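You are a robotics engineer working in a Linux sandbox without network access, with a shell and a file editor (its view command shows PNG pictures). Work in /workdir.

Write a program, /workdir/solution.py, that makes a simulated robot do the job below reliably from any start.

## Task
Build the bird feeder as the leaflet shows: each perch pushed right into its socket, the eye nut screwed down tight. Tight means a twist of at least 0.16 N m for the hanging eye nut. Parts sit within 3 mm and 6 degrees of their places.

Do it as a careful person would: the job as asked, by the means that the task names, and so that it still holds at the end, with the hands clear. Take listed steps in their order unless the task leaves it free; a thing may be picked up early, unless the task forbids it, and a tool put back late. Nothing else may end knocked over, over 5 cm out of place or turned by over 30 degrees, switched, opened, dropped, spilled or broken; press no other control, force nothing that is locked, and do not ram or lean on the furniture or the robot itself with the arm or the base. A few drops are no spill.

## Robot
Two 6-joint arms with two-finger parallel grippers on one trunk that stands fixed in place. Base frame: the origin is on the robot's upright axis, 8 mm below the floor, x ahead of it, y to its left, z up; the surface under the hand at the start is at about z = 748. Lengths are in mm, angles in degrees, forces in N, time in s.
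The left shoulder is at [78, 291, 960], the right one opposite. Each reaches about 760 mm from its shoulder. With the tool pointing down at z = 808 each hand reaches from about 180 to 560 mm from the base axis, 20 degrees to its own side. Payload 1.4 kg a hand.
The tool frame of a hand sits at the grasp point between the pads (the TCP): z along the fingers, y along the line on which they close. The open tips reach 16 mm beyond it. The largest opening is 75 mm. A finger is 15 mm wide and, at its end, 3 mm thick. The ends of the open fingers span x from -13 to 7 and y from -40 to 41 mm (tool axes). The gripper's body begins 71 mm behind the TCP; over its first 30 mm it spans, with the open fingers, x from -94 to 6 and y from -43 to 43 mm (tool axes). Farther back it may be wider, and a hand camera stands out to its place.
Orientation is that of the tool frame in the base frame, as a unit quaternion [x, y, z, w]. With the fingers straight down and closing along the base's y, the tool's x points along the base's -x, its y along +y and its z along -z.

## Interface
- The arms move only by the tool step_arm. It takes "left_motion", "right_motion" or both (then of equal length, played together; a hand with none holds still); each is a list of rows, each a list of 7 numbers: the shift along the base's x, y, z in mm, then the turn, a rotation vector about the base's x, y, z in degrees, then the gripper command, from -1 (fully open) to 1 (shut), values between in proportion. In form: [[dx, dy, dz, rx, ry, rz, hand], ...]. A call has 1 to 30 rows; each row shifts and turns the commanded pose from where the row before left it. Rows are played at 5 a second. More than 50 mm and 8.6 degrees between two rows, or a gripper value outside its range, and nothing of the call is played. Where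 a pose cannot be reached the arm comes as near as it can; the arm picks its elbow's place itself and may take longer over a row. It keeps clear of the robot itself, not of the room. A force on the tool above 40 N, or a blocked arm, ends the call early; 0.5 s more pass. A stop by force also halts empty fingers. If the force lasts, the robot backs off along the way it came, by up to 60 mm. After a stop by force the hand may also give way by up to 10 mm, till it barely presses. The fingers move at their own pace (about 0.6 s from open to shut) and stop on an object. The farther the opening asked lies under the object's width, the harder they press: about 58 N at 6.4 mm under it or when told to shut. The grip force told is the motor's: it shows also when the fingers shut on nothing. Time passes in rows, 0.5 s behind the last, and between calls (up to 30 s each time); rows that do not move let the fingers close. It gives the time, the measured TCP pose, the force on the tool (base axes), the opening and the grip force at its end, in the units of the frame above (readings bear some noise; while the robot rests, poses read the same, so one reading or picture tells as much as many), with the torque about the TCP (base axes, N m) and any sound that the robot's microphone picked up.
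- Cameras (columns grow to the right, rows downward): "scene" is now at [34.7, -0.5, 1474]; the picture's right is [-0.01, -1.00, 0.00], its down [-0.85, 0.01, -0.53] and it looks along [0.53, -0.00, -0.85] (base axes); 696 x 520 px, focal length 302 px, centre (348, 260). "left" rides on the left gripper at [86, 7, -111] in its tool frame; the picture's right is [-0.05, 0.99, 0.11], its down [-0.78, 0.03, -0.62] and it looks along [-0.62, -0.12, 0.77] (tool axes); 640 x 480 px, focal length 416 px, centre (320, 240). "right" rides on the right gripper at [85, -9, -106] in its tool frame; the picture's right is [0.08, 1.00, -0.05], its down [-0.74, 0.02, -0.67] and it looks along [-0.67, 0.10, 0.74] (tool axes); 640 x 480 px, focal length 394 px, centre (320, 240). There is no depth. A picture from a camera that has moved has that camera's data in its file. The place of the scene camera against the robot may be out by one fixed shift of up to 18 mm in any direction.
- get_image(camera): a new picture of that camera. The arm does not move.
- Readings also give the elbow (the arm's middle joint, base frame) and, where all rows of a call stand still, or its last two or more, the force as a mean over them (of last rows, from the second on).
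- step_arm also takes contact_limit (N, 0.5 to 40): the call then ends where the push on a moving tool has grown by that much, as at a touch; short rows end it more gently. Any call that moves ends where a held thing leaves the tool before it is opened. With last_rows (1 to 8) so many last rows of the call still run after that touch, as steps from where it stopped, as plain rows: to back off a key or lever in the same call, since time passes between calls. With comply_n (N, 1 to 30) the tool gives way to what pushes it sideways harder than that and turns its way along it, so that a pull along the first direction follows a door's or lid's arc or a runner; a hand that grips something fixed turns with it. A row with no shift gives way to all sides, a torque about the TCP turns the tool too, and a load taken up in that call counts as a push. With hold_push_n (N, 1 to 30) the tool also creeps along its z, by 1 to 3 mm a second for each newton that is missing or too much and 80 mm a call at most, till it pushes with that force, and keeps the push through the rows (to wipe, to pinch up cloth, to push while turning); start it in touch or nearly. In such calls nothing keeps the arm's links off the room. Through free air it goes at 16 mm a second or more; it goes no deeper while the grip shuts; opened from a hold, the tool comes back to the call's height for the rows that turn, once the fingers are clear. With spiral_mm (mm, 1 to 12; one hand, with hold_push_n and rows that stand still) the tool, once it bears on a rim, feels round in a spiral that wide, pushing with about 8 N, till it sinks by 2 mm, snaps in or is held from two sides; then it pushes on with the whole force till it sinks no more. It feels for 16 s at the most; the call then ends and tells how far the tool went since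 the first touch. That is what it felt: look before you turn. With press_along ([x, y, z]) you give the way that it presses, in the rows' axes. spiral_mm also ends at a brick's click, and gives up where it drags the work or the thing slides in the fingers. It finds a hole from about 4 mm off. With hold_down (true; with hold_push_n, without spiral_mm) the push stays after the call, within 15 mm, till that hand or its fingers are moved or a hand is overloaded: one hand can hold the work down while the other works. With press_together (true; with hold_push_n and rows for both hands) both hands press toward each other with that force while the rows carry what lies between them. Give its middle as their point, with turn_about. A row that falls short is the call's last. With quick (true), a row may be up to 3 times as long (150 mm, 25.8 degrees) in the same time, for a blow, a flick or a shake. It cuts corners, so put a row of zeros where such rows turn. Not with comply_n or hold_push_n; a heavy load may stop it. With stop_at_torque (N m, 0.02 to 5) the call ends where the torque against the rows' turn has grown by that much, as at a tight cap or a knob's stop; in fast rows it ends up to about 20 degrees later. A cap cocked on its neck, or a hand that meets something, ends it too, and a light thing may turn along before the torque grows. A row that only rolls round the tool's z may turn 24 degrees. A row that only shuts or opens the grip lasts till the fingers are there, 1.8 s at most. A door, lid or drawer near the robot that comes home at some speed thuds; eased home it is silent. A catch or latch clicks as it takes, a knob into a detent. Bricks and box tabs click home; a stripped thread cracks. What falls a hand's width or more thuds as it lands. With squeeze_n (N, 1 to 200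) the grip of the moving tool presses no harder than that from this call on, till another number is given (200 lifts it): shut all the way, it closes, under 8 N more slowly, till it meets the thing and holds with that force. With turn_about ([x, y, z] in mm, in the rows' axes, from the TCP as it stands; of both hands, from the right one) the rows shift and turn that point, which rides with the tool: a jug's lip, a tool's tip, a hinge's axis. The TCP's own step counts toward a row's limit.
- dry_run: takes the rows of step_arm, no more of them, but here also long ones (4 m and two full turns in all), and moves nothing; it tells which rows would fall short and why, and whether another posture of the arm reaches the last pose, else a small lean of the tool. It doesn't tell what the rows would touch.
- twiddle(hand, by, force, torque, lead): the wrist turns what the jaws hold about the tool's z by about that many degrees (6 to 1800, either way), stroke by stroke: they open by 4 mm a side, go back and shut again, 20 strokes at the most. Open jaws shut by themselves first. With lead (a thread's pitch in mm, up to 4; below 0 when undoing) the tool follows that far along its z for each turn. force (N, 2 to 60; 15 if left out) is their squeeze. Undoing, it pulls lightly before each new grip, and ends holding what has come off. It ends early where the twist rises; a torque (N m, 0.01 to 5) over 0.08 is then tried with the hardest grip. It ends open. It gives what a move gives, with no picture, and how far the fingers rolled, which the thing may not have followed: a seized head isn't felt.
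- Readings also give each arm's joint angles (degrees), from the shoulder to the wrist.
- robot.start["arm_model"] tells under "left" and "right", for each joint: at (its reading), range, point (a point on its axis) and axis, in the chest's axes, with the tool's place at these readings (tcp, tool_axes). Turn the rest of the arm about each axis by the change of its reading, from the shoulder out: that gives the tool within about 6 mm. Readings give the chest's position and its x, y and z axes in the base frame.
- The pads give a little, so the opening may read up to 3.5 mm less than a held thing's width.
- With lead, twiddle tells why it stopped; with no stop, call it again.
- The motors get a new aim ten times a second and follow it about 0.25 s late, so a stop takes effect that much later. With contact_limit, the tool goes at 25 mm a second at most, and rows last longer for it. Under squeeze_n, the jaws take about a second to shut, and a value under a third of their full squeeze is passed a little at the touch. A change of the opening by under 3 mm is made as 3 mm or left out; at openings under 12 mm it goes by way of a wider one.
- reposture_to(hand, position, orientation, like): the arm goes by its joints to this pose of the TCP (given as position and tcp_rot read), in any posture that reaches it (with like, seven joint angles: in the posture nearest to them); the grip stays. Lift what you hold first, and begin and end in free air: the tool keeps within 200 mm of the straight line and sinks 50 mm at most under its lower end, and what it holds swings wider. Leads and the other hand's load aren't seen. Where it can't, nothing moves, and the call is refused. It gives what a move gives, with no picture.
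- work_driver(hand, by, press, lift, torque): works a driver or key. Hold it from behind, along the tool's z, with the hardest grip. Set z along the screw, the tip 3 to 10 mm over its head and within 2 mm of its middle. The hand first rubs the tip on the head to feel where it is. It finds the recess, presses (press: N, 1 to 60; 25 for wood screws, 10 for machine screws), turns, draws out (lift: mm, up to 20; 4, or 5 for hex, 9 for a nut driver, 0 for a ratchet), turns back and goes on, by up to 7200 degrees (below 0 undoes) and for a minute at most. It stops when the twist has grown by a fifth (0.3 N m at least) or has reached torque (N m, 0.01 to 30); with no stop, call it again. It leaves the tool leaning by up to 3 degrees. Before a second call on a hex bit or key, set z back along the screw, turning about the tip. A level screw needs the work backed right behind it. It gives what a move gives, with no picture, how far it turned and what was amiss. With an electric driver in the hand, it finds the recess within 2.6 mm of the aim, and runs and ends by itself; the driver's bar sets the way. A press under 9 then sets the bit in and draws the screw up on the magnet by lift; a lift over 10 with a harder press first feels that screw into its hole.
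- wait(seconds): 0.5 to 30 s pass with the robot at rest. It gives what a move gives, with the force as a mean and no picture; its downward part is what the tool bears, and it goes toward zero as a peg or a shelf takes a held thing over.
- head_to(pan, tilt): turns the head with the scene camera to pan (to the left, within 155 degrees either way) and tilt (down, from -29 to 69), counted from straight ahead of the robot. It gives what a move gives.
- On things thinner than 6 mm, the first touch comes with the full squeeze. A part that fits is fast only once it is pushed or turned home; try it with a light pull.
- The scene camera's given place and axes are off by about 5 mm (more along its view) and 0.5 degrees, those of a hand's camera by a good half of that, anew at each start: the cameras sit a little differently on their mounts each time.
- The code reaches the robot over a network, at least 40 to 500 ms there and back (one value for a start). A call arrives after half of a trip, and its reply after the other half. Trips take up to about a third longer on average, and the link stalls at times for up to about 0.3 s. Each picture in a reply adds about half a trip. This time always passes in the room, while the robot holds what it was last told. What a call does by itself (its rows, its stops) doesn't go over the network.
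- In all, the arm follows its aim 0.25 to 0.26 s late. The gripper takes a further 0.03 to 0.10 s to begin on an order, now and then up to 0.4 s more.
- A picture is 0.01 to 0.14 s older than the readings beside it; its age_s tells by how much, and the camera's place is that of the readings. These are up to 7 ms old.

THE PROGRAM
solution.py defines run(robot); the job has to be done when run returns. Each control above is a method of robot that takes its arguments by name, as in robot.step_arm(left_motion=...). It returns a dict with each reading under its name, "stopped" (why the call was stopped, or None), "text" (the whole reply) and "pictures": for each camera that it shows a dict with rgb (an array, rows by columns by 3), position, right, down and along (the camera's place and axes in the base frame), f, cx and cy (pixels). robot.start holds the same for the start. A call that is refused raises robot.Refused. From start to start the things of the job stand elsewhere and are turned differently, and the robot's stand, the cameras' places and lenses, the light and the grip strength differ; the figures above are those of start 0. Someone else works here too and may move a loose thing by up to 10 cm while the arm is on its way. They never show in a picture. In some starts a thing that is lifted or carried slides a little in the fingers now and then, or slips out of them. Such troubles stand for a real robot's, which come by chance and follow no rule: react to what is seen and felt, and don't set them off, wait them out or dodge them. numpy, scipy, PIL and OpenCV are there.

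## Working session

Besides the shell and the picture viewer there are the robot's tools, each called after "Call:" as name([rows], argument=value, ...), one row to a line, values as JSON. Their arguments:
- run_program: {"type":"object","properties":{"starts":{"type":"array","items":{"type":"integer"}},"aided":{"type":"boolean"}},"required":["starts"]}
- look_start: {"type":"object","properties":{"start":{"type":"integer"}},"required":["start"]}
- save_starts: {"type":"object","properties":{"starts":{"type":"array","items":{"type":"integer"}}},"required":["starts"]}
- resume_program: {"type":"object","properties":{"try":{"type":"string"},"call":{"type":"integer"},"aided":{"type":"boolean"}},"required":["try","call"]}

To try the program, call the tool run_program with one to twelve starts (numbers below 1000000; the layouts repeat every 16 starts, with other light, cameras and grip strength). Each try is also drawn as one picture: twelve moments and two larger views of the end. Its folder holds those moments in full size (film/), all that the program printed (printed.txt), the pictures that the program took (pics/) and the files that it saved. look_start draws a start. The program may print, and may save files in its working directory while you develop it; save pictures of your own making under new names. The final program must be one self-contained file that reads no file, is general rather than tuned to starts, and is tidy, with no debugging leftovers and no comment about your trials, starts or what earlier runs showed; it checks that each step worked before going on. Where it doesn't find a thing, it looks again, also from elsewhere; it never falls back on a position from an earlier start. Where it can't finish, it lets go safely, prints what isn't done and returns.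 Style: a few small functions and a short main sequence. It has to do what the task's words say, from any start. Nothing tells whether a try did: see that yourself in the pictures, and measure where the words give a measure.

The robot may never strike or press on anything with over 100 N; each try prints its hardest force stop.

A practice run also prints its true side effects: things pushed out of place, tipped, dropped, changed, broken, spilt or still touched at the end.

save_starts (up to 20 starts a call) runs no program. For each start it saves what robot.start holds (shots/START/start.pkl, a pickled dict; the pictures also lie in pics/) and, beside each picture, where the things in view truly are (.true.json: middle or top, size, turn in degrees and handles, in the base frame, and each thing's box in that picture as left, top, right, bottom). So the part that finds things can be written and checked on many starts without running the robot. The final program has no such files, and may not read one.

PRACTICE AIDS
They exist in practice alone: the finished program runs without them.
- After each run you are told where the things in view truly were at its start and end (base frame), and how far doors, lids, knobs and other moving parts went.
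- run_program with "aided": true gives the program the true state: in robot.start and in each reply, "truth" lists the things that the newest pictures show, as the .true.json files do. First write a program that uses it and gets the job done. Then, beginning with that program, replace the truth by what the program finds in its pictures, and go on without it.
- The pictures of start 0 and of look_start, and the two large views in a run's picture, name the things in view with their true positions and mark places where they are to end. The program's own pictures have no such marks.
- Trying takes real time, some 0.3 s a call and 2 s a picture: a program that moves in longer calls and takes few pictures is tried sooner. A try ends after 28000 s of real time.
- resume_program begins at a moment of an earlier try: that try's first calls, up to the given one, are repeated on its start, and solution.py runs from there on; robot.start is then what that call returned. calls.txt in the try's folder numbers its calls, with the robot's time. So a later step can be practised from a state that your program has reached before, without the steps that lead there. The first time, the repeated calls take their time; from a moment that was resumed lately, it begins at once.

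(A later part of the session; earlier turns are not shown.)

```bash
cd /workdir && wc -l src/*.py && cat src/e_vision.py
```

```text
   120 src/a_geometry.py
   143 src/b_shapes.py
   102 src/c_belief.py
   165 src/d_arm.py
   235 src/e_vision.py
    99 src/f_world.py
   312 src/g_motion.py
   355 src/h_handling.py
   106 src/i_stack.py
   260 src/j_perch.py
   102 src/k_nut.py
   195 src/l_detect.py
    62 src/m_survey.py
   105 src/z_main.py
  2361 total
# ---------------------------------------------------------------- fitting parts to pictures

GAMMA, CHANCE_FIT = 1.6, 0.35
EDGE_COLOURS = np.array([(0.2, 0.3, 0.1), (-1.5, 1.5, 0), (0, 1, -1)], np.float32)


def sample(image, pixels):
    pixels = pixels.astype(np.float32)
    return cv2.remap(image, pixels[..., 0], pixels[..., 1], cv2.INTER_LINEAR, borderMode=cv2.BORDER_REPLICATE)


class View:
    """A picture, the camera that took it, and where the robot blocks the sight."""

    def __init__(self, world, picture, camera):
        self.world, self.camera, self.rgb = world, camera, picture["rgb"]
        self.focal, self.centre = picture["f"], np.array([picture["cx"], picture["cy"]]) - 0.5
        self.light = cv2.GaussianBlur(self.rgb.astype(np.float32) ** GAMMA, (0, 0), 0.7)
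        self.robot_depth = self.draw_robot()

    def project(self, local):
        return local[..., :2] / np.maximum(local[..., 2:], 1) * self.focal + self.centre

    def draw_robot(self):
        depth = np.full(self.rgb.shape[:2], np.inf, np.float32)
        eye, outlines = inv(self.camera.pose()), []
        for arm in self.world.arms:
            pieces = arm.pieces(arm.joints, arm.opening)
            for hull, frame in pieces[:5] if arm.camera is self.camera else pieces:
                corners = apply(eye @ frame, hull.corners)
                if corners[:, 2].max() > 20:
                    outlines.append((corners[:, 2].min(), self.project(corners).clip(-3000, 3000)))
        for near, pixels in sorted(outlines, key=lambda outline: -outline[0]):
            cv2.fillConvexPoly(depth, cv2.convexHull(pixels.astype(np.int32)), float(near))
        return cv2.erode(depth, np.ones((9, 9), np.uint8))

    def edges(self, part):
        """The rows of the part's edges that should show in this picture. The tips of thin parts count thrice."""
        camera, shape, hand = self.camera.pose(), part.shape(), self.camera.parent
        if part is hand:
            return finger_edges()
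        eye = apply(inv(shape), origin(camera))
        step = np.clip(4 * norm(eye - CLOUDS[part.kind], axis=1).min() / self.focal, 1.2, 5)
        rows = np.vstack([solid.edges(eye, step) for solid in SHAPES[part.kind]])
        local = apply(inv(camera) @ shape, rows[:, :3])
        pixels = self.project(local)
        keep = (local[:, 2] > 40) & (pixels > 4).all(1) & (pixels < np.array(self.rgb.shape[1::-1]) - 5).all(1)
        screens = [(solid, other.shape()) for other in self.world.parts for solid in SHAPES[other.kind]
                   if other.kind != "tube" or other is part]
        if part.kind == "perch" and part.parent is hand:
            screens += hand.pieces(hand.joints, hand.opening)[:4]
        else:
            keep[keep] = self.robot_depth[tuple(pixels[keep, ::-1].astype(int).T)] > local[keep, 2]
        for body, frame in screens:
            if keep.any():
                keep[keep] = ~body.hides(apply(inv(frame) @ shape, rows[keep, :3]), apply(inv(frame), origin(camera)))
        tips = abs(rows[:, 0]) > PERCH_HALF - 2 if part.kind == "perch" else rows[:, 2] * rows[:, 9] > ROD_TOP - 2
        return np.repeat(rows, keep * (1 + 2 * tips), 0)

    def outline(self, part, rows):
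        """Pixels, outward normals and pixel motion (per shift, turn and growth of the part) of edge rows."""
        shape = inv(self.camera.pose()) @ part.shape()
        local, scale = apply(shape, rows[:, :3]), self.world.scale
        optics = np.concatenate([np.tile(np.eye(2), (len(rows), 1, 1)), -(local[:, :2] / local[:, 2:])[..., None]], 2)
        moves = optics * self.focal / local[:, 2, None, None] @ shape[:3, :3]
        tangents, outward = (np.einsum("nij,nj->ni", moves, rows[:, k:k + 3]) for k in (3, 6))
        normals = unit(tangents[:, ::-1] * (1, -1))
        normals *= np.where((normals * outward).sum(1, keepdims=True) < 0, -1, 1)
        motion = [moves / scale, np.cross(rows[:, None, :3], moves) * RAD, moves @ rows[:, :3, None] / scale]
        return self.project(local), normals, np.concatenate(motion, 2)

    def profiles(self, pixels, normals, reach):
        """Edge strength along each normal, at half-pixel steps from -reach to reach."""
        steps = np.arange(-reach - 0.5, reach + 0.6, 0.5)
        line = pixels[:, None] + steps[:, None] * normals[:, None]
        sideways = normals[:, None, ::-1] * (1, -1)
        light = np.mean([sample(self.light, line + offset * sideways) for offset in (-1.5, 0, 1.5)], 0)
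        level = (cv2.blur(light, (35, 1)) ** (1 / GAMMA) + 15) ** GAMMA
        return norm((light[:, 2:] - light[:, :-2]) / level[:, 1:-1] @ EDGE_COLOURS.T, axis=2) / GAMMA

    def match(self, part, rows, reach):
        """The offset to the best edge near each edge row, its strength, and the trust in it."""
        pixels, normals, _ = self.outline(part, rows)
        strength = self.profiles(pixels, normals, reach + 1) * (1.6 if part.kind == "tube" else 1)
        steps = np.arange(-reach - 0.5, reach + 0.6, 0.5)
        before, middle, after = strength[:, :-2], strength[:, 1:-1], strength[:, 2:]
        peaks = ((middle >= before) & (middle > after)) * middle
        best = np.arange(len(pixels)), (np.minimum(peaks, 0.12) * np.exp(-(steps / reach) ** 2)).argmax(1)
        bend = np.minimum(before - 2 * middle + after, -1e-9)[best]
        offsets = steps[best[1]] + np.clip(0.25 * (before - after)[best] / bend, -0.5, 0.5)
        return offsets, peaks[best], np.clip(peaks[best] / 0.04 - 0.4, 0, 1)

    @cached_property
    def slopes(self):
        level = (cv2.blur(self.light, (17, 17)) ** (1 / GAMMA) + 15) ** GAMMA
        return [cv2.GaussianBlur(slope / level, (0, 0), 1) @ EDGE_COLOURS.T / GAMMA for slope in np.gradient(self.light, axis=(1, 0))]

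    def support(self, part, rows, steps):
        """How strong the picture's edges are along edge rows after each of these small motions of the part."""
        if len(rows) < 30:
            return np.zeros(len(steps))
        pixels, normals, motion = self.outline(part, rows)
        shifted = pixels + np.tensordot(steps, motion[..., :6], (1, 2))
        strength = norm(sum(sample(slope, shifted) * share[:, None] for slope, share in zip(self.slopes, np.float32(normals.T))), axis=2)
        return np.average(strength / (strength + 0.03), 1, 1 + rows[:, 9])

    def contrast(self, pixels, normals, width):
        """How evenly the inside of each outline differs in colour from its outside."""
        free = np.isinf(self.robot_depth).astype(np.float32)[..., None]
        tones = np.log(self.rgb.astype(np.float32) + 12)
        tones = np.dstack([tones - 0.7 * tones.mean(2, keepdims=True), free]) * free
        size = int(width) * 2 + 1
        blurred = cv2.blur(tones, (size, size))
        inner, outer = (sample(blurred, pixels + side * width * normals) for side in (-1, 1))
        steps = inner[..., :3] * outer[..., 3:] - outer[..., :3] * inner[..., 3:]
        return norm((steps / (norm(steps, axis=-1, keepdims=True) + 0.2)).mean(1), axis=-1)


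def relative_jacobian(view, part):
    """How shift, turn and growth of a part against a camera depend on the belief."""
    motion = inv(adjoint(part.pose())) @ (part.jacobian() - view.camera.jacobian())
    return np.vstack([motion, np.eye(motion.shape[1])[view.world.growth]])


def search(view, part, rows, jacobian):
    """Tries poses all over the part's uncertainty and moves the mean to the one that fits best."""
    belief, rng = view.world.belief, view.world.rng
    values, vectors = np.linalg.eigh(jacobian @ belief.cov @ jacobian.T)
    root = vectors * np.sqrt(np.maximum(values, 0))
    pixels, normals, motion = view.outline(part, rows[::len(rows) // 150 + 1])
    motion = motion @ root
    across = np.einsum("ni,nij->nj", normals, motion)
    stiffness, axes = np.linalg.eigh(across.T @ across / len(across))
    spread = np.sqrt(np.maximum(stiffness, 1e-9))
    best, blur = np.zeros(7), 1.3 * spread.max()
    while blur > 0.8:
        steps = (rng.normal(size=(900, 7)) * np.minimum(1.3, blur / spread)) @ axes.T
        tries = best + np.vstack([np.zeros(7), steps])
        if blur > 9 and part.kind not in ("perch", "hand") and np.ptp(pixels, axis=0).min() > 25:
            rim = rows[::len(rows) // 150 + 1, 9] > 0
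            shifted = pixels[rim] + np.einsum("nij,kj->kni", motion[rim], tries)
            scores = view.contrast(shifted, normals[rim], blur / 4)
        else:
            reach = int(3 * blur + 2)
            strength = np.minimum(view.profiles(pixels + motion @ best, normals, reach), 0.1) * 10
            strength = cv2.GaussianBlur(strength.astype(np.float32), (0, 1), max(blur / 3, 0.8))
            columns = np.rint(2 * ((tries - best) @ across.T + reach)).astype(int).clip(0, 4 * reach)
            scores = strength[np.arange(len(pixels)), columns].mean(1)
        best = tries[(scores * (1 - 0.006 * (tries ** 2).sum(1))).argmax()]
        blur /= 2
    belief.mean = belief.mean + belief.cov @ jacobian.T @ np.linalg.pinv(root, 1e-5).T @ best


def refine(view, part, rows, jacobian, prior):
    """Pulls the part's edges onto the picture's. Gives the information gained and the share that fits.

    Blur may swell or shrink a silhouette by a part of a pixel, which is fitted along."""
    belief, swelling = view.world.belief, 0
    for reach in (3, 2, 2, 2):
        _, normals, motion = view.outline(part, rows)
        offsets, _, trust = view.match(part, rows, reach)
        misfits = offsets - swelling * rows[:, 9]
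        weights = trust / (1 + (misfits / (0.3 * reach)) ** 2)
        weights *= 6 * min(1, 25 / (weights.sum() + 1e-9))
        slopes = np.c_[np.einsum("ni,nij->nj", normals, motion), rows[:, 9]]
        normal, pulls = slopes.T @ (slopes * weights[:, None]), slopes.T @ (weights * offsets)
        coupling, before = normal[:7, 7] / (normal[7, 7] + 10), belief.mean
        information, pull = normal[:7, :7] - np.outer(coupling, normal[7, :7]), pulls[:7] - coupling * pulls[7]
        belief.mean = prior + belief.gain(jacobian, information) @ (pull + information @ jacobian @ (before - prior))
        swelling = pulls[7] / (normal[7, 7] + 10) - coupling @ jacobian @ (belief.mean - before)
    return information, np.average((abs(misfits) < 1) * trust, weights=(1 + 2 * rows[:, 9]) * (0.5 + trust))


def agreement(view, perch, rows):
    """How well the picture bears out a perch's edges, with one hue inside them. Those across it count as much as all others."""
    pixels, normals, motion = view.outline(perch, rows)
    offsets, strength, trust = view.match(perch, rows, 2)
    hues = np.diff(np.log(sample(view.light, (pixels - 2.5 * normals)[None])[0] + 100)) / GAMMA
    misfits = offsets ** 4 + (norm(hues - np.median(hues, 0), axis=1) / 0.3) ** 4
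    across = (normals * unit(motion[..., 0])).sum(1) ** 4 * (1 + rows[:, 9])
    return np.average((trust + 2 * strength / (strength + 0.15)) / (2 + 2 * misfits), weights=across + across.mean())


def sweep(view, part, rows, jacobian, prior):
    """Moves a perch along its length, where little but its ends tells the place, to where it fits best."""
    belief, steps = view.world.belief, np.linspace(-3.5, 3.5, 101)
    shifts = steps * np.sqrt(jacobian[0] @ belief.cov @ jacobian[0]) - jacobian[0] @ (belief.mean - prior)
    scores = [agreement(view, part, rows + shift * np.eye(10)[0]) for shift in shifts]
    belief.mean[part.index[0]] += shifts[np.argmax(scores - 0.008 * steps ** 2)]


def fit(view, part):
    """Updates the belief from one part in one picture, and gives the share of its edges that fit.

    None: it is out of sight. 0: it is not where it was expected."""
    belief, prior = view.world.belief, view.world.belief.mean
    rows = view.edges(part)
    if rows[:, 9].sum() < 20:
        return None
    jacobian = relative_jacobian(view, part)
    search(view, part, rows, jacobian)
    if part.kind == "perch":
        refine(view, part, rows, jacobian, prior)
        sweep(view, part, rows, jacobian, prior)
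    rows = view.edges(part)
    if rows[:, 9].sum() >= 20:
        information, share = refine(view, part, rows, jacobian, prior)
        step = jacobian @ (belief.mean - prior)
        surprise = step @ np.linalg.pinv(jacobian @ belief.cov @ jacobian.T, 1e-10) @ step
        trace(view, part, rows, share, surprise)
        if share > 0.5 and surprise < 40:
            belief.tighten(jacobian, information)
            return share
    belief.mean = prior
    return 0


def fit_all(view, parts):
    """The shares that fit gives for several parts. As a false first fit misleads the rest, other orders are tried too."""
    belief, trials = view.world.belief, []
    before, order = belief.state(), list(parts)
    for _ in range(3):
        belief.restore(before)
        shares = dict.fromkeys(parts) | {part: fit(view, part) for part in order}
        order = [part for part in order if shares[part] is not None]
        trials.append((sum(shares[part] for part in order), shares, belief.state()))
        if all(shares[part] > 0.74 for part in order):
            break
        order = order[1:] + order[:1]
    _, shares, state = max(trials, key=lambda trial: trial[0])
    belief.restore(state)
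    trace_all(view, shares, len(trials))
    return shares
```

```bash
cd /workdir && cat src/j_perch.py
```

```text
# ---------------------------------------------------------------- the perches

PERCH_SEAT, PERCH_TRAVEL = 63.7, 19.3
HOLD_DOWN, FIRM_PUSH = 12, 12
RING_PLAY, IN_SOCKET = (0.5, 0.5, 0.2, 0.5, 0.5, 2.5), (7, 0.6, 0.6, 0, 2.5, 2.5)
DROOP = pose(-1.3 * Z, -3.5 * Y)
MOUTH_GUARD = Solid([(0, SOCKET_MOUTH + 5), (11, SOCKET_MOUTH), (11, SOCKET_MOUTH + 5)], SHAPES["ring"][2].frame).cloud(4)


def in_socket(world, ring, short=0):
    """The pose of a perch that points at the ring pose from its -x side and is so far short of its seat."""
    return ring @ pose(np.array([-PERCH_SEAT - short, 0, SOCKET_HEIGHT]) * world.scale)


def socket_stages(world, ring):
    return [raised(in_socket(world, ring, 40), 20), in_socket(world, ring, 30), in_socket(world, ring)]


def best_hold(world, arm, ring, points):
    """Score and grip for holding a ring pose away from its -x side, but so that the camera still sees that side."""
    grips = building_grips(world, "ring")[1]
    grips = grips[abs(azimuth(grips[:, :3, 2])) < 145]
    scores = ease(world, arm, placing_poses([ring], grips), points, WIDE_OPEN)
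    best = (np.minimum(scores, 6) * (100 - abs(abs(azimuth(grips[:, :3, 2])) - 132)) + scores).argmax()
    return scores[best], grips[best]


def plan_perch(world, ring, points):
    """Score, pushing arm, its wanted grips, the other's hold and all obstacles, for the -x socket of a ring pose."""
    plans = [(0, None, None, None, None)]
    for arm in world.arms:
        score, hold = best_hold(world, world.other(arm), ring, points)
        if score > 0:
            crowd = np.vstack([points, body_cloud(world.other(arm), [ring @ hold]),
                               apply(ring, np.vstack([CLOUDS["ring"], MOUTH_GUARD]) * world.scale)])
            grips, worth = wanted_grips(world, arm, "perch", socket_stages(world, ring), crowd)
            plans.append((min(score, worth.max(initial=0)), arm, {arm: (grips, worth)}, hold, crowd))
    return max(plans, key=lambda plan: plan[0])


def line_ease(world, line, points):
    """How easily all four perches can be pushed in if they lie along this line."""
    score = 99
    for seat, side in zip(*grid((SEATS[2], SEATS[4]), (0, 180))):
        if score > 0:
            score = min(score, plan_perch(world, on_rod(world, seat) @ spin(Z, line + side - world.line), points)[0])
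    return score


def choose_line(world):
    """Settles along which line the perches will lie, and makes room for the hands if there is none."""
    lines = np.arange(0, 180, 10)
    for attempt in range(8):
        scores = np.array([line_ease(world, line, scenery(world, *world.loose("cone"))) for line in lines])
        world.line = lines[(scores * (4 + (np.roll(scores, 1) > 0) + (np.roll(scores, -1) > 0))).argmax()]
        note("LINE", world.line, scores.round().astype(int))
        if scores.max() > 2 / (1 + attempt) and plan_strokes(world, origin(on_rod(world, SEATS[-1])))[0] > 4:
            return
        make_room(world)
    raise Trouble("there is no room for the perches")


def make_room(world):
    """Drags the base to where both arms reach it, or else shifts the part that is nearest to it."""
    base = world.stack[0]
    here, shifts = origin(base.pose()) * (1, 1, 0), box(np.arange(-100, 101, 10), np.arange(-100, 101, 10), [0])
    gaps = cKDTree(scenery(world, *world.stack)[:, :2]).query(np.linspace(here + 0 * shifts, here + shifts, 6)[..., :2])[0]
    ranges = np.max([norm((here + shifts - origin(arm.mount))[:, :2], axis=1) for arm in world.arms], 0)
    costs = np.maximum(ranges, 660) + 0.1 * norm(shifts, axis=1) + 9 * np.maximum(95 - gaps[1:].min(0), 0)
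    costs += 9 * np.maximum(((here + shifts + Z) @ world.area.T).max(1), 0)
    if len(world.stack) == 1 and costs.min() < costs[len(costs) // 2] - 20:
        drag_base(world, shifts[costs.argmin()])
    else:
        nearest = min(world.loose(*set(KIT) - {"perch"}), key=lambda part: norm((part.cloud() - here)[:, :2], axis=1).min())
        relay(world, nearest, lambda place: norm((origin(place) - here)[:2]) / 20 - 12)


def drag_base(world, shift):
    base, grips = world.stack[0], building_grips(world, "base").reshape(-1, 4, 4)
    goal = pose(shift) @ base.pose()
    wanted = {arm: (grips, taking_ease(world, arm, base, goal, grips)) for arm in world.arms}
    score, arm, grip = best_grip(world, base, base.pose(), wanted)
    if score <= 0:
        raise Trouble("the base cannot be taken")
    note("DRAG", shift, score, arm.name)
    grasp(world, arm, base, grip)
    tool = pose(shift) @ arm.pose()
    bear(world, {arm: 3 * unit(shift)}, 2)
    glide(world, arm, tool, pace=6)
    bear(world, {arm: 0}, 2)
    note("dragged", difference(goal, base.pose()))
    release(world, arm, pose(np.r_[origin(base.pose())[:2], world.level]))
    look(world, arm)


def claim(world, perch, mine, theirs):
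    """High for a perch that is easy to take with my grips and hard to take with the other arm's."""
    own, other = (best_grip(world, perch, perch.pose(), wanted)[0] for wanted in (mine, theirs))
    return 3 * min(own, 3) + 0.2 * own - min(other, 5)


def ring_of(world, socket):
    return world.stack[2 if socket < 2 else 4]


def facing(world, socket):
    """The pose of a ring, turned so that this one of the four sockets lies on its -x side."""
    return ring_of(world, socket).pose() @ spin(Z, 180 * socket)


def shortfall(world, socket, perch):
    """By how much a perch stands farther out of a socket than it should."""
    return -(inv(in_socket(world, facing(world, socket))) @ perch.pose())[0, 3]


def perches_in(world, socket):
    return [part for part in world.parts if part.parent is ring_of(world, socket) and shortfall(world, socket, part) > -PERCH_SEAT]


def offer_perch(world, socket, arm, wanted, crowd):
    """Brings a loose perch before a socket, sees from the side how it is held, and tells how it is turned."""
    holder = world.other(arm)
    perch = max(world.loose("perch"), key=lambda perch: claim(world, perch, wanted, {holder: wanted[arm]}))
    grip = fetch(world, perch, wanted)[1]
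    stages = socket_stages(world, facing(world, socket))
    turn = best_turn(world, arm, stages, grip, crowd)
    attend(world, arm, origin(stages[-1]), placing_poses(stages, turn @ inv(perch.local())))
    perch.loosen((5, 0, 0, 0, 0, 0))
    watch(world, arm)
    before = in_socket(world, facing(world, socket), PERCH_TRAVEL + 12) @ turn
    check_room(world, arm, before, crowd, 3)
    glide(world, arm, carrying(arm, before), 8)
    perch.loosen((3, 0, 0, 0, 0, 0))
    watch(world, arm)
    return turn


def retake_perch(world, socket, arm, wanted, perch):
    """Takes hold of a perch that sticks in its socket, and tells how it is turned."""
    score, _, grip = best_grip(world, perch, perch.pose(), wanted)
    if score <= 0:
        raise Trouble("a perch cannot be taken again")
    grasp(world, arm, perch, grip)
    local = inv(in_socket(world, facing(world, socket))) @ perch.pose()
    return max(TURNS["perch"], key=lambda turn: (turn * local).sum())


def push_home(world, socket, arm, turn):
    """Slides the perch down its socket and pushes it firmly home, shaking it so that it doesn't jam."""
    holder, way = world.other(arm), facing(world, socket)[:3, 0]
    bear(world, {arm: 2 * way, holder: -6 * Z - 3 * way}, 3)
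    glide(world, arm, carrying(arm, in_socket(world, facing(world, socket)) @ turn), 4)
    note("slid", origin(inv(in_socket(world, facing(world, socket))) @ arm.load.pose()))
    for _ in range(3):
        bear(world, {arm: FIRM_PUSH * way, holder: -HOLD_DOWN * Z - FIRM_PUSH * way}, 20, arm)
        note("pushed", origin(inv(in_socket(world, facing(world, socket))) @ arm.load.pose()), norm(arm.force))
        bear(world, {arm: 0, holder: 0})
        note("relaxed", origin(inv(in_socket(world, facing(world, socket))) @ arm.load.pose()))
        if shortfall(world, socket, arm.load) < 1:
            break


def measure_perch(world, socket, perch):
    """Looks from the side, with one hand and if in doubt the other, how deep a perch sits. Tells whether that showed."""
    ring, readings = ring_of(world, socket), []
    world.stack[0].scatter(2)
    ring.loosen(RING_PLAY)
    for arm in sorted(world.arms, key=lambda arm: origin(arm.mount) @ facing(world, socket)[:3, 0]):
        stand_by(world, arm, origin(perch.pose()), azimuth(perch.pose()[:3, 0]))
        view = world.view(arm)
        seek_stack(world, [view])
        perch.put(ring, in_socket(world, facing(world, socket)) @ DROOP, IN_SOCKET)
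        before, share = world.belief.state(), fit_all(view, [perch])[perch] or 0
        note("PERCHED", shortfall(world, socket, perch), azimuth(ring.pose()[:3, 0]), share and agreement(view, perch, view.edges(perch)))
        if share > 0.7 and agreement(view, perch, view.edges(perch)) > 0.53 and shortfall(world, socket, perch) > -2.5:
            readings.append(shortfall(world, socket, perch))
            if readings[-1] < 1.5:
                return True
        world.belief.restore(before)
    perch.put(ring, in_socket(world, facing(world, socket), min(readings, default=0)) @ DROOP, (2, *IN_SOCKET[1:]))
    return bool(readings)


def fit_perch(world, socket):
    """Pushes a perch into a socket while the other hand holds the ring against the push."""
    ring, begun = ring_of(world, socket), perches_in(world, socket)
    score, arm, wanted, hold, crowd = plan_perch(world, facing(world, socket), scenery(world, ring, *begun))
    if score <= 0:
        raise Trouble("there is no room to push a perch in")
    note("PERCH", socket, score, arm.name)
    turn = retake_perch(world, socket, arm, wanted, *begun) if begun else offer_perch(world, socket, arm, wanted, crowd)
    perch, holder = arm.load, world.other(arm)
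    clasp(world, holder, ring, spin(Z, 180 * socket) @ hold, 40)
    world.stack[0].scatter(0.5)
    ring.loosen(RING_PLAY)
    watch(world, arm)
    if not begun:
        enter(world, arm, lambda: in_socket(world, facing(world, socket), PERCH_TRAVEL - 1) @ turn,
              turn[0, :3] * PERCH_HALF * world.scale, facing(world, socket)[:3, 0])
    push_home(world, socket, arm, turn)
    release(world, arm, in_socket(world, facing(world, socket)) @ DROOP, ring, IN_SOCKET)
    let_go(world, holder, "ring")
    if not measure_perch(world, socket, perch) and not begun:
        raise Trouble("a perch cannot be made out and has to be felt for")
    if shortfall(world, socket, perch) > 1.5 + 0.5 * world.retries:
        raise Trouble("a perch is not home")


def find_turn(world):
    """Sees from the perches how far the feeder has turned along with the nut."""
    base, perches = world.stack[0], [part for part in world.parts if part.kind == "perch"]
    for arm in world.arms:
        stand_by(world, arm, origin(world.stack[3].pose()), world.line)
    views = [world.view(arm) for arm in world.arms]
    seek(views, [base, world.stack[-2]], base.scatter, (1, 8))
    place, before = base.pose(), world.belief.state()

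    def trial(turn):
        world.belief.restore(before)
        base.put(world.table, place @ spin(Z, turn), (0.7, 0.7, 0.5, 0.1, 0.1, 8))
        return sum((share or 0) ** 3 for view in views for share in fit_all(view, perches).values())

    if trial(0) < 2.5 and trial(max(range(-90, 90, 18), key=trial)) < 1:
        raise Trouble("the perches cannot be made out")
    note("TURN", azimuth(world.stack[2].pose()[:3, 0]))


def check_perch(world, socket):
    """Pushes a perch in again if it has worked loose, or if it cannot be made out at a second look."""
    for perch in perches_in(world, socket):
        seen = measure_perch(world, socket, perch)
        if not seen and not world.retries:
            raise Trouble("the perch cannot be made out")
        if seen and shortfall(world, socket, perch) < 1.9 + 0.2 * world.retries:
            return
    fit_perch(world, socket)


def true_up(world):
    """Turns the upper ring until its perches lie over the lower ones."""
    lower, upper = world.stack[2], world.stack[4]
    for _ in range(4):
        error = wrap(azimuth(lower.pose()[:3, 0]) - azimuth(upper.pose()[:3, 0]), 180)
        note("TRUE UP", error)
        if abs(error) < 2 + world.retries:
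            return
        grips = building_grips(world, "ring").reshape(-1, 4, 4)
        score, arm, grip = best_grip(world, upper, upper.pose(), {arm: (grips, 12) for arm in world.arms})
        if score <= 0:
            break
        make_way(world, world.other(arm), body_cloud(arm, placing_poses([upper.pose()], grip)))
        clasp(world, arm, upper, grip, 25)
        glide(world, arm, upper.pose() @ spin(Z, error) @ inv(upper.pose()) @ arm.pose())
        upper.put(world.stack[0], upper.pose() @ spin(Z, error), (0.6, 0.6, 0.5, 0.2, 0.2, 3))
        lower.loosen((0, 0, 0, 0, 0, 2))
        let_go(world, arm, "ring")
        look(world, arm)
    raise Trouble("the perches are not in one line")
```

```bash
cd /workdir && cat src/l_detect.py src/m_survey.py src/z_main.py
```

```text
# ---------------------------------------------------------------- finding loose parts

# Weights on log RGB that give about 1 for a part against the table, the least that they give, and the range of the
# part's brightness against the table. The clear tubes look bluer than a deep brown table and greener than a pale one.
TINTS = {
    "base": ([(-2, 2, 0)], 0.4, -9, 0.1),
    "roof": ([(-2, 2, 0)], 0.4, -9, 0.1),
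    "ring": ([(-2, 2, 0)], 0.4, -9, -0.25),
    "lid": ([(1.6, -1.6, 0)], 0.42, -9, 0),
    "cone": ([(0.7, 1, -1.7)], -0.1, -0.2, 9),
    "tube": ([(-3, -0.4, 3), (-12, 16, -4.5)], 0.3, -0.35, 9),
    "nut": ([(1.2, 1, -2.2)], 0.1, -9, 0.15),
    "perch": ([(0, 0.7, 0.7)], 0, -0.5, 9),
}
ODDNESS = np.float32([(-6.6, 6.6, 0), (1.65, 1.65, -3.3), (0, 2.3, 0)])


def over_rest(world, point):
    """Whether a point is over the perches' rest; until that is mapped, any point may be."""
    return world.rest is None or (abs(apply(inv(world.rest), point)) < (30, 85, 99)).all()


def centroid(polygon):
    moments = cv2.moments(polygon)
    return np.array([moments["m10"], moments["m01"]]) / (moments["m00"] + 1e-9)


def overlap(first, second, excused=0):
    common = cv2.intersectConvexConvex(first, second)[0]
    return common / max(cv2.contourArea(first) + cv2.contourArea(second) - common - excused, common + 1e-9)


class Scan:
    """A view seen as patches that stand out from the table, whose grain is taken out of the picture."""

    def __init__(self, view):
        self.view, self.world, self.camera = view, view.world, view.camera.pose()
        self.plane = np.r_[np.c_[view.focal * np.eye(2), view.centre], [Z]] @ (inv(self.camera) @ self.world.table.pose())[:3, [0, 1, 3]]
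        tones, free = np.log(cv2.GaussianBlur(view.rgb.astype(np.float32), (0, 0), 0.8) + 8), self.open_to_sight()
        spots = box(np.arange(200, 800, 7), np.arange(-600, 601, 7), [1])
        spots = spots[(spots @ self.world.area.T).max(1) < 40]
        spots = spots[sample(np.pad(np.float32(free[1:-1, 1:-1]), 1), self.pixels(spots[None]))[0] > 0.9]
        self.tones = None
        if len(spots) > 60:
            tones -= np.median(sample(tones, self.pixels(spots[None]))[0], 0)
            self.table = norm(np.diff(tones), axis=2) < 0.25
            if self.world.grain is None:
                self.world.grain = self.grain(tones, spots)
            self.tones = tones - self.bare_table(tones, free & self.table & (tones[..., 1] > -0.35))
            self.oddness = np.sqrt(cv2.GaussianBlur(((self.tones @ ODDNESS.T) ** 2).sum(2), (0, 0), 0.8))
            self.backdrop = cv2.dilate(self.wider_than(np.uint8(self.oddness > 0.35), 65), np.ones((3, 3), np.uint8)) > 0

    def pixels(self, spots):
        image = spots @ self.plane.T
        return image[..., :2] / np.maximum(image[..., 2:], 1e-3)

    def grain(self, tones, spots):
        """The direction in which the table's colour changes least."""
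        ways = spin(Z, np.arange(0, 180, 0.5))[:, None, :3, 0]
        ahead, behind = (sample(tones, self.pixels(spots + length * ways)) for length in (12, -12))
        return ways[np.minimum(norm(ahead - behind, axis=2), 0.15).mean(1).argmin(), 0]

    def bare_table(self, tones, bare):
        """The table's own colour at each pixel: the mean of the bare table along the grain."""
        layers = np.dstack([tones, bare]) * bare[..., None]
        total = sum(cv2.warpPerspective(layers, self.plane @ (np.eye(3) + np.outer(length * self.world.grain, Z)) @ inv(self.plane),
                                        bare.shape[::-1]) for length in np.r_[-75:-20:10, 25:80:10])
        return total[..., :3] / (total[..., 3:] + 0.2)

    def silhouette(self, kind, place):
        cloud = CLOUDS[kind][CLOUDS[kind][:, 2] < (12 if kind == "base" else 99)] * self.world.scale
        return cv2.convexHull(self.view.project(apply(inv(self.camera) @ place, cloud)).clip(-3000, 3000).astype(np.float32))

    def filled(self, polygon, growth=0):
        mask = cv2.fillConvexPoly(np.zeros(self.view.rgb.shape[:2], np.uint8), np.rint(polygon).astype(np.int32), 1)
        return cv2.dilate(mask, np.ones((2 * growth + 1,) * 2, np.uint8)) > 0

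    def open_to_sight(self, *ignore):
        """The pixels that neither the robot nor a known part covers."""
        covered = [self.filled(self.silhouette(part.kind, part.pose()), 1) for part in self.world.parts if part not in ignore]
        return np.isinf(self.view.robot_depth) & ~np.any(covered, 0)

    def wider_than(self, cue, width):
        """What is left of a cue where things narrower than so many millimetres are taken out."""
        size = int(width * self.view.focal / (origin(self.camera)[2] - self.world.level)) | 1
        return cv2.morphologyEx(cue, cv2.MORPH_OPEN, np.ones((size, size), np.uint8))

    def likeness(self, kind):
        likeness = (self.tones @ np.float32(TINTS[kind][0]).T).max(2)
        return likeness - self.wider_than(likeness, 12) if kind == "perch" else likeness

    def presence(self, part):
        """How well a part stands out where it is believed to be; None if that can't be seen."""
        polygon = self.silhouette(part.kind, part.pose())
        inside, around = (self.filled(polygon, growth) & self.open_to_sight(part) for growth in (0, 7))
        if self.tones is None or inside.sum() < 0.7 * cv2.contourArea(polygon) + 5 or around.sum() < inside.sum() + 20:
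            return None
        return max(np.clip(cue[inside], 0, 1).mean() - np.clip(np.median(cue[around & ~inside]), 0, 1)
                   for cue in (self.likeness(part.kind), self.oddness))

    def on_plane(self, pixel, height):
        ray = self.camera[:3, :3] @ np.r_[(pixel - self.view.centre) / self.view.focal, 1]
        return origin(self.camera) + ray * (self.world.level + height - origin(self.camera)[2]) / min(ray[2], -1e-3)

    def patches(self, kind):
        """The outlines and the strength of patches that have about a part's colour and size and lie on the table."""
        likeness, free, (_, least, darkest, brightest) = self.likeness(kind), self.open_to_sight(), TINTS[kind]
        cues = likeness, likeness * ~self.backdrop, self.oddness, self.oddness * ~self.backdrop
        for mask in [cue > level for cue in cues for level in (0.25, 0.37, 0.55, 0.8, 1.1)]:
            for contour in cv2.findContours(np.uint8(mask & free), cv2.RETR_LIST, cv2.CHAIN_APPROX_SIMPLE)[0]:
                if cv2.contourArea(contour, oriented=True) > -12:
                    continue
                polygon = cv2.convexHull(np.float32(contour + [(0.5, 0), (-0.5, 0), (0, 0.5), (0, -0.5)]).reshape(-1, 2))
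                spot = self.on_plane(centroid(polygon), 15)
                expected = self.silhouette(kind, pose(spot - 15 * Z) @ stances(self.world, kind)[0])
                if 180 < spot[0] < 900 and abs(spot[1]) < 700 and 0.35 < cv2.contourArea(polygon) / (cv2.contourArea(expected) + 1) < 2.2:
                    inside, around = self.filled(polygon), self.filled(polygon, 6) & ~self.filled(polygon, 2)
                    strength = min(likeness[inside].mean(), 1)
                    if (strength > least and darkest < np.median(self.tones[inside, 1]) < brightest
                            and free[inside].mean() > 0.8 and self.table[around].mean() > 0.4):
                        yield polygon, strength

    def stances(self, kind):
        """Parts are taken to have fallen over only once the work has begun."""
        return stances(self.world, kind)[:None if self.world.stack else 1]

    def covers(self, kind, polygon):
        """Poses in which a part lies centred on a patch."""
        lift = (REST_HEIGHT - 4) * (kind == "perch" and over_rest(self.world, self.on_plane(centroid(polygon), REST_HEIGHT)))
        for stance in self.stances(kind):
            height = apply(stance, CLOUDS[kind])[:, 2].clip(0, 58).mean() + lift
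            spot = self.on_plane(centroid(polygon), height)
            for yaw in range(0, 360, 15) if stance[2, 2] < 0.7 else range(0, 180, {"ring": 10, "perch": 5}.get(kind, 180)):
                place = pose(spot + (lift - height) * Z, yaw * Z) @ stance
                yield pose(spot - self.on_plane(centroid(self.silhouette(kind, place)), height)) @ place

    def completed(self, kind, polygon, place):
        """The best overlap with a patch, and the pose for it, if the rest of the part may lie where it can't be made out."""
        blind, trials = (self.backdrop | ~self.open_to_sight()) & ~self.filled(polygon), []
        for shifted in pose(box(range(-14, 15, 7), range(-14, 15, 7), [0])) @ place:
            silhouette = self.silhouette(kind, shifted)
            trials.append((overlap(polygon, silhouette, 0.7 * np.count_nonzero(blind & self.filled(silhouette))), shifted))
        return max(trials, key=lambda trial: trial[0])

    def candidates(self, kind):
        """For the best patches, a score and the pose in which a part covers them best."""
        found, best = [], []
        for polygon, strength in self.patches(kind):
            bonus = (0.5 if kind == "perch" else 0.3) * strength
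            for place in self.covers(kind, polygon):
                found.append((overlap(polygon, self.silhouette(kind, place)) + bonus, bonus, polygon, place))
        for score, bonus, polygon, place in sorted(found, key=lambda entry: -entry[0]):
            if score > 0.65 and len(best) < 6 * len(self.stances(kind)) and all(
                    norm(origin(place) - origin(other)) > 20 or place[:3, 2] @ other[:3, 2] < 0.7 for _, other in best):
                score, place = self.completed(kind, polygon, place)
                best.append((score + bonus, place))
        return best


def in_row(world, place, others):
    """Whether another perch lies beside this place, as they do on their rest."""
    return any(abs(local[0, 0]) > 0.94 and abs(local[0, 3]) < 20 and abs(abs(local[1, 3]) - 36) < 8
               for local in [inv(place) @ other for other in others + [perch.pose() for perch in world.loose("perch")]])


def sighted(view, part, place):
    """Tells the belief that a part lies on the table in the direction in which a camera sees this place."""
    part.lay(place, 4)
    part.scatter(100)
    ray = unit(apply(inv(place), origin(view.camera.pose())))
    view.world.belief.tighten(relative_jacobian(view, part)[:3], (np.eye(3) - np.outer(ray, ray)) / 12)


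def detect(view, part, standard):
    """Searches a picture for a missing part. It is taken to be at the best patch, if that is up to the standard."""
    world, scan, trials = view.world, Scan(view), []
    before, candidates = world.belief.state(), scan.candidates(part.kind) if scan.tones is not None else []
    for score, place in candidates:
        if part.kind == "perch" and not in_row(world, place, [other for _, other in candidates]):
            score -= 0.3
        sighted(view, part, place)
        world.parts.append(part)
        trials.append((score + (fit(view, part) or 0), part.nominal, world.belief.state()))
        trace_trial(view, part, score, trials[-1][0] - score)
        world.parts.remove(part)
        world.belief.restore(before)
    score, part.nominal, state = max(trials, key=lambda trial: trial[0], default=(0, part.nominal, None))
    if score > standard + 0.4 * (view.camera is world.head and len(scan.stances(part.kind)) > 1):
        world.belief.restore(state)
        part.scatter(3, 6)
        world.missing.remove(part)
        world.parts.append(part)
        note("found", part.kind, score, origin(part.pose()))


# ---------------------------------------------------------------- looking round

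LOOKOUTS = [(-28, 370), (-35, 220), (5, 370), (10, 220), (35, 220)]


def scan(world, arm, standard):
    """Checks the known parts in a new picture and searches it for the missing ones."""
    view = world.view(arm)
    if world.stack:
        seek_stack(world, [view], (0, 12, 50))
    for perch in world.loose("perch"):
        perch.loosen((8, 0, 0.3, 0, 0.3, 0))
    shares = fit_all(view, world.parts)
    patches = Scan(view)
    for part in world.loose():
        presence = patches.presence(part)
        if presence is not None and shares[part] is not None and (presence < 0.15 or shares[part] < 0.6 - 0.1 * (presence > 0.5)):
            note("LOST", part.kind, presence, shares[part], origin(part.pose()))
            world.lose(part)
    for part in sorted(world.missing, key=lambda part: KIT.index(part.kind)):
        detect(view, part, standard)


def survey(world, thorough):
    """Looks with the head, then with the hands from above: everywhere, or until nothing is missing."""
    for standard in (1.85, 1.65, 1.45):
        for arm in world.arms:
            hover(world, arm)
        for pan in (0, 28, -28):
            world.call("head_to", pan=pan, tilt=56)
            scan(world, None, standard)
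        for arm in world.arms:
            for lookout in LOOKOUTS:
                if thorough or world.missing:
                    hover(world, arm, *lookout)
                    scan(world, arm, standard)
            hover(world, arm)
        if not world.missing:
            return
        thorough = False
    raise Trouble(f"a {world.missing[0].kind} is nowhere to be seen")


def map_room(world):
    """Takes the space among the parts as free table, and fences off what lies beyond it and the perches' rest."""
    centres = np.array([origin(part.pose())[:2] for part in world.parts], np.float32)
    world.area = ConvexHull(centres).equations
    frame = pose(world.level * Z, wrap(azimuth(world.grain) + 90, 180) * Z)
    spread = apply(inv(frame), scenery(world)[:-len(world.fixtures)])
    (near, right, _), (far, left, _) = spread.min(0) - (0, 250, 0), spread.max(0) + (60, 250, 0)
    heights = np.arange(0, 241, 40)
    fence = np.vstack([box([far], np.arange(right, left, 30), heights), box(np.arange(near, far, 30), (right, left), heights)])
    perches = np.array([perch.pose() for perch in world.loose("perch")])
    yaws = azimuth(perches[:, :3, 0])
    rest = pose(np.r_[origin(perches).mean(0)[:2], world.level], (yaws[0] + np.median(wrap(yaws - yaws[0], 180))) * Z)
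    world.rest = rest @ slide(X, np.median(origin(inv(rest) @ perches)[:, 0]))
    rails = box((-30, -24, 24, 30), np.arange(-78, 79, 4), [15.5])
    world.fixtures = np.vstack([PLATFORM, apply(frame, fence), apply(world.rest, rails)])
    world.stack = world.loose("base")
    note("ROOM", azimuth(frame[:3, 0]), world.scale, world.level)


# ---------------------------------------------------------------- the job

def put_aside(world, arm):
    """Puts the load down at a free place, if possible just as it was picked up."""
    part, turns = arm.load, TURNS[arm.load.kind]
    grips = {arm: (turns @ inv(part.local()), np.r_[12, [3] * len(turns[1:])])}
    for height in (0, 6, 12, 20):
        plans = [(*best_grip(world, part, raised(place, height + 4), grips), place) for place in free_places(world, part, 150)]
        score, _, grip, place = max(plans, key=lambda plan: plan[0], default=[0] * 4)
        if score > 0:
            note("ASIDE", part.kind, score, height, origin(place))
            goal = raised(place, height) @ grip @ part.local()
            return set_down(world, arm, goal, goal[2, 3] - place[2, 3])
    raise Trouble(f"there is no place for the {part.kind}")


def free_hands(world):
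    """Takes both hands off the feeder. A load that has slipped out is missing, or else has fallen down the rod."""
    bear(world, {arm: 0 for arm in world.arms})
    for arm in sorted(world.arms, key=lambda arm: not arm.load):
        part, arm.lag = arm.load, Lag()
        if part in world.stack:
            release(world, arm, pose(np.r_[origin(part.pose())[:2], world.level]))
        elif part and arm.opening > 3:
            lift(world, arm)
        elif part:
            arm.load, seat = None, on_rod(world, SEATS[len(world.stack)])
            if norm((origin(part.pose()) - origin(seat))[:2]) > 25 or part.kind == "perch":
                world.lose(part)
            part.put(world.stack[0], pose(origin(seat), azimuth(part.pose()[:3, 0]) * Z), ON_ROD)
        if not arm.load and not arm.grip:
            set_jaws(world, arm, min(arm.opening + 30, WIDE_OPEN))
            glide(world, arm, backed(arm.pose(), 70))


def recover(world):
    """Finds again whatever has gone astray, and empties both hands."""
    free_hands(world)
    survey(world, False)
    for arm in world.arms:
        if arm.load:
            put_aside(world, arm)


def insist(world, step, *arguments):
    """Does one step of the job, and starts it afresh after any mishap. Gives the last mishap if it never worked."""
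    for world.retries in range(6):
        try:
            if world.retries:
                recover(world)
            step(world, *arguments)
            return None
        except Exception as error:
            note("TROUBLE", error if isinstance(error, Trouble) else __import__("traceback").format_exc())
            mishap = error
    return mishap


def withdraw(world):
    """Puts down whatever is still held and parks both hands."""
    if not all(arm.grip for arm in world.arms):
        free_hands(world)
    for arm in world.arms:
        if arm.load:
            put_aside(world, arm)
        hover(world, arm)


STEPS = [
    ("finding the parts", survey, True),
    ("mapping the table", map_room),
    ("making room round the base", choose_line),
    ("cone", stack, "cone"),
    ("lower ring", stack, "ring"),
    ("first perch", fit_perch, 0),
    ("second perch", fit_perch, 1),
    ("lower tube", stack, "tube"),
    ("upper ring", stack, "ring"),
    ("third perch", fit_perch, 2),
    ("fourth perch", fit_perch, 3),
    ("lining up the perches", true_up),
    ("upper tube", stack, "tube"),
    ("lid", stack, "lid"),
    ("roof", stack, "roof"),
    ("eye nut", stack, "nut"),
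    ("tightening the nut", screw_down),
    ("finding the perches again", find_turn),
    *[(f"checking perch {socket + 1}", check_perch, socket) for socket in range(4)],
]


def run(robot):
    world = World(robot)
    for done, (name, step, *arguments) in enumerate(STEPS):
        note("STEP", name)
        mishap = insist(world, step, *arguments)
        if mishap:
            print(f"Gave up at {name}: {mishap}. Not done:", ", ".join(rest[0] for rest in STEPS[done:]))
            break
        trace_step(world, name)
    else:
        print("The feeder is built.")
    for _ in range(3):
        with suppress(Trouble, robot.Refused):
            return withdraw(world)
```

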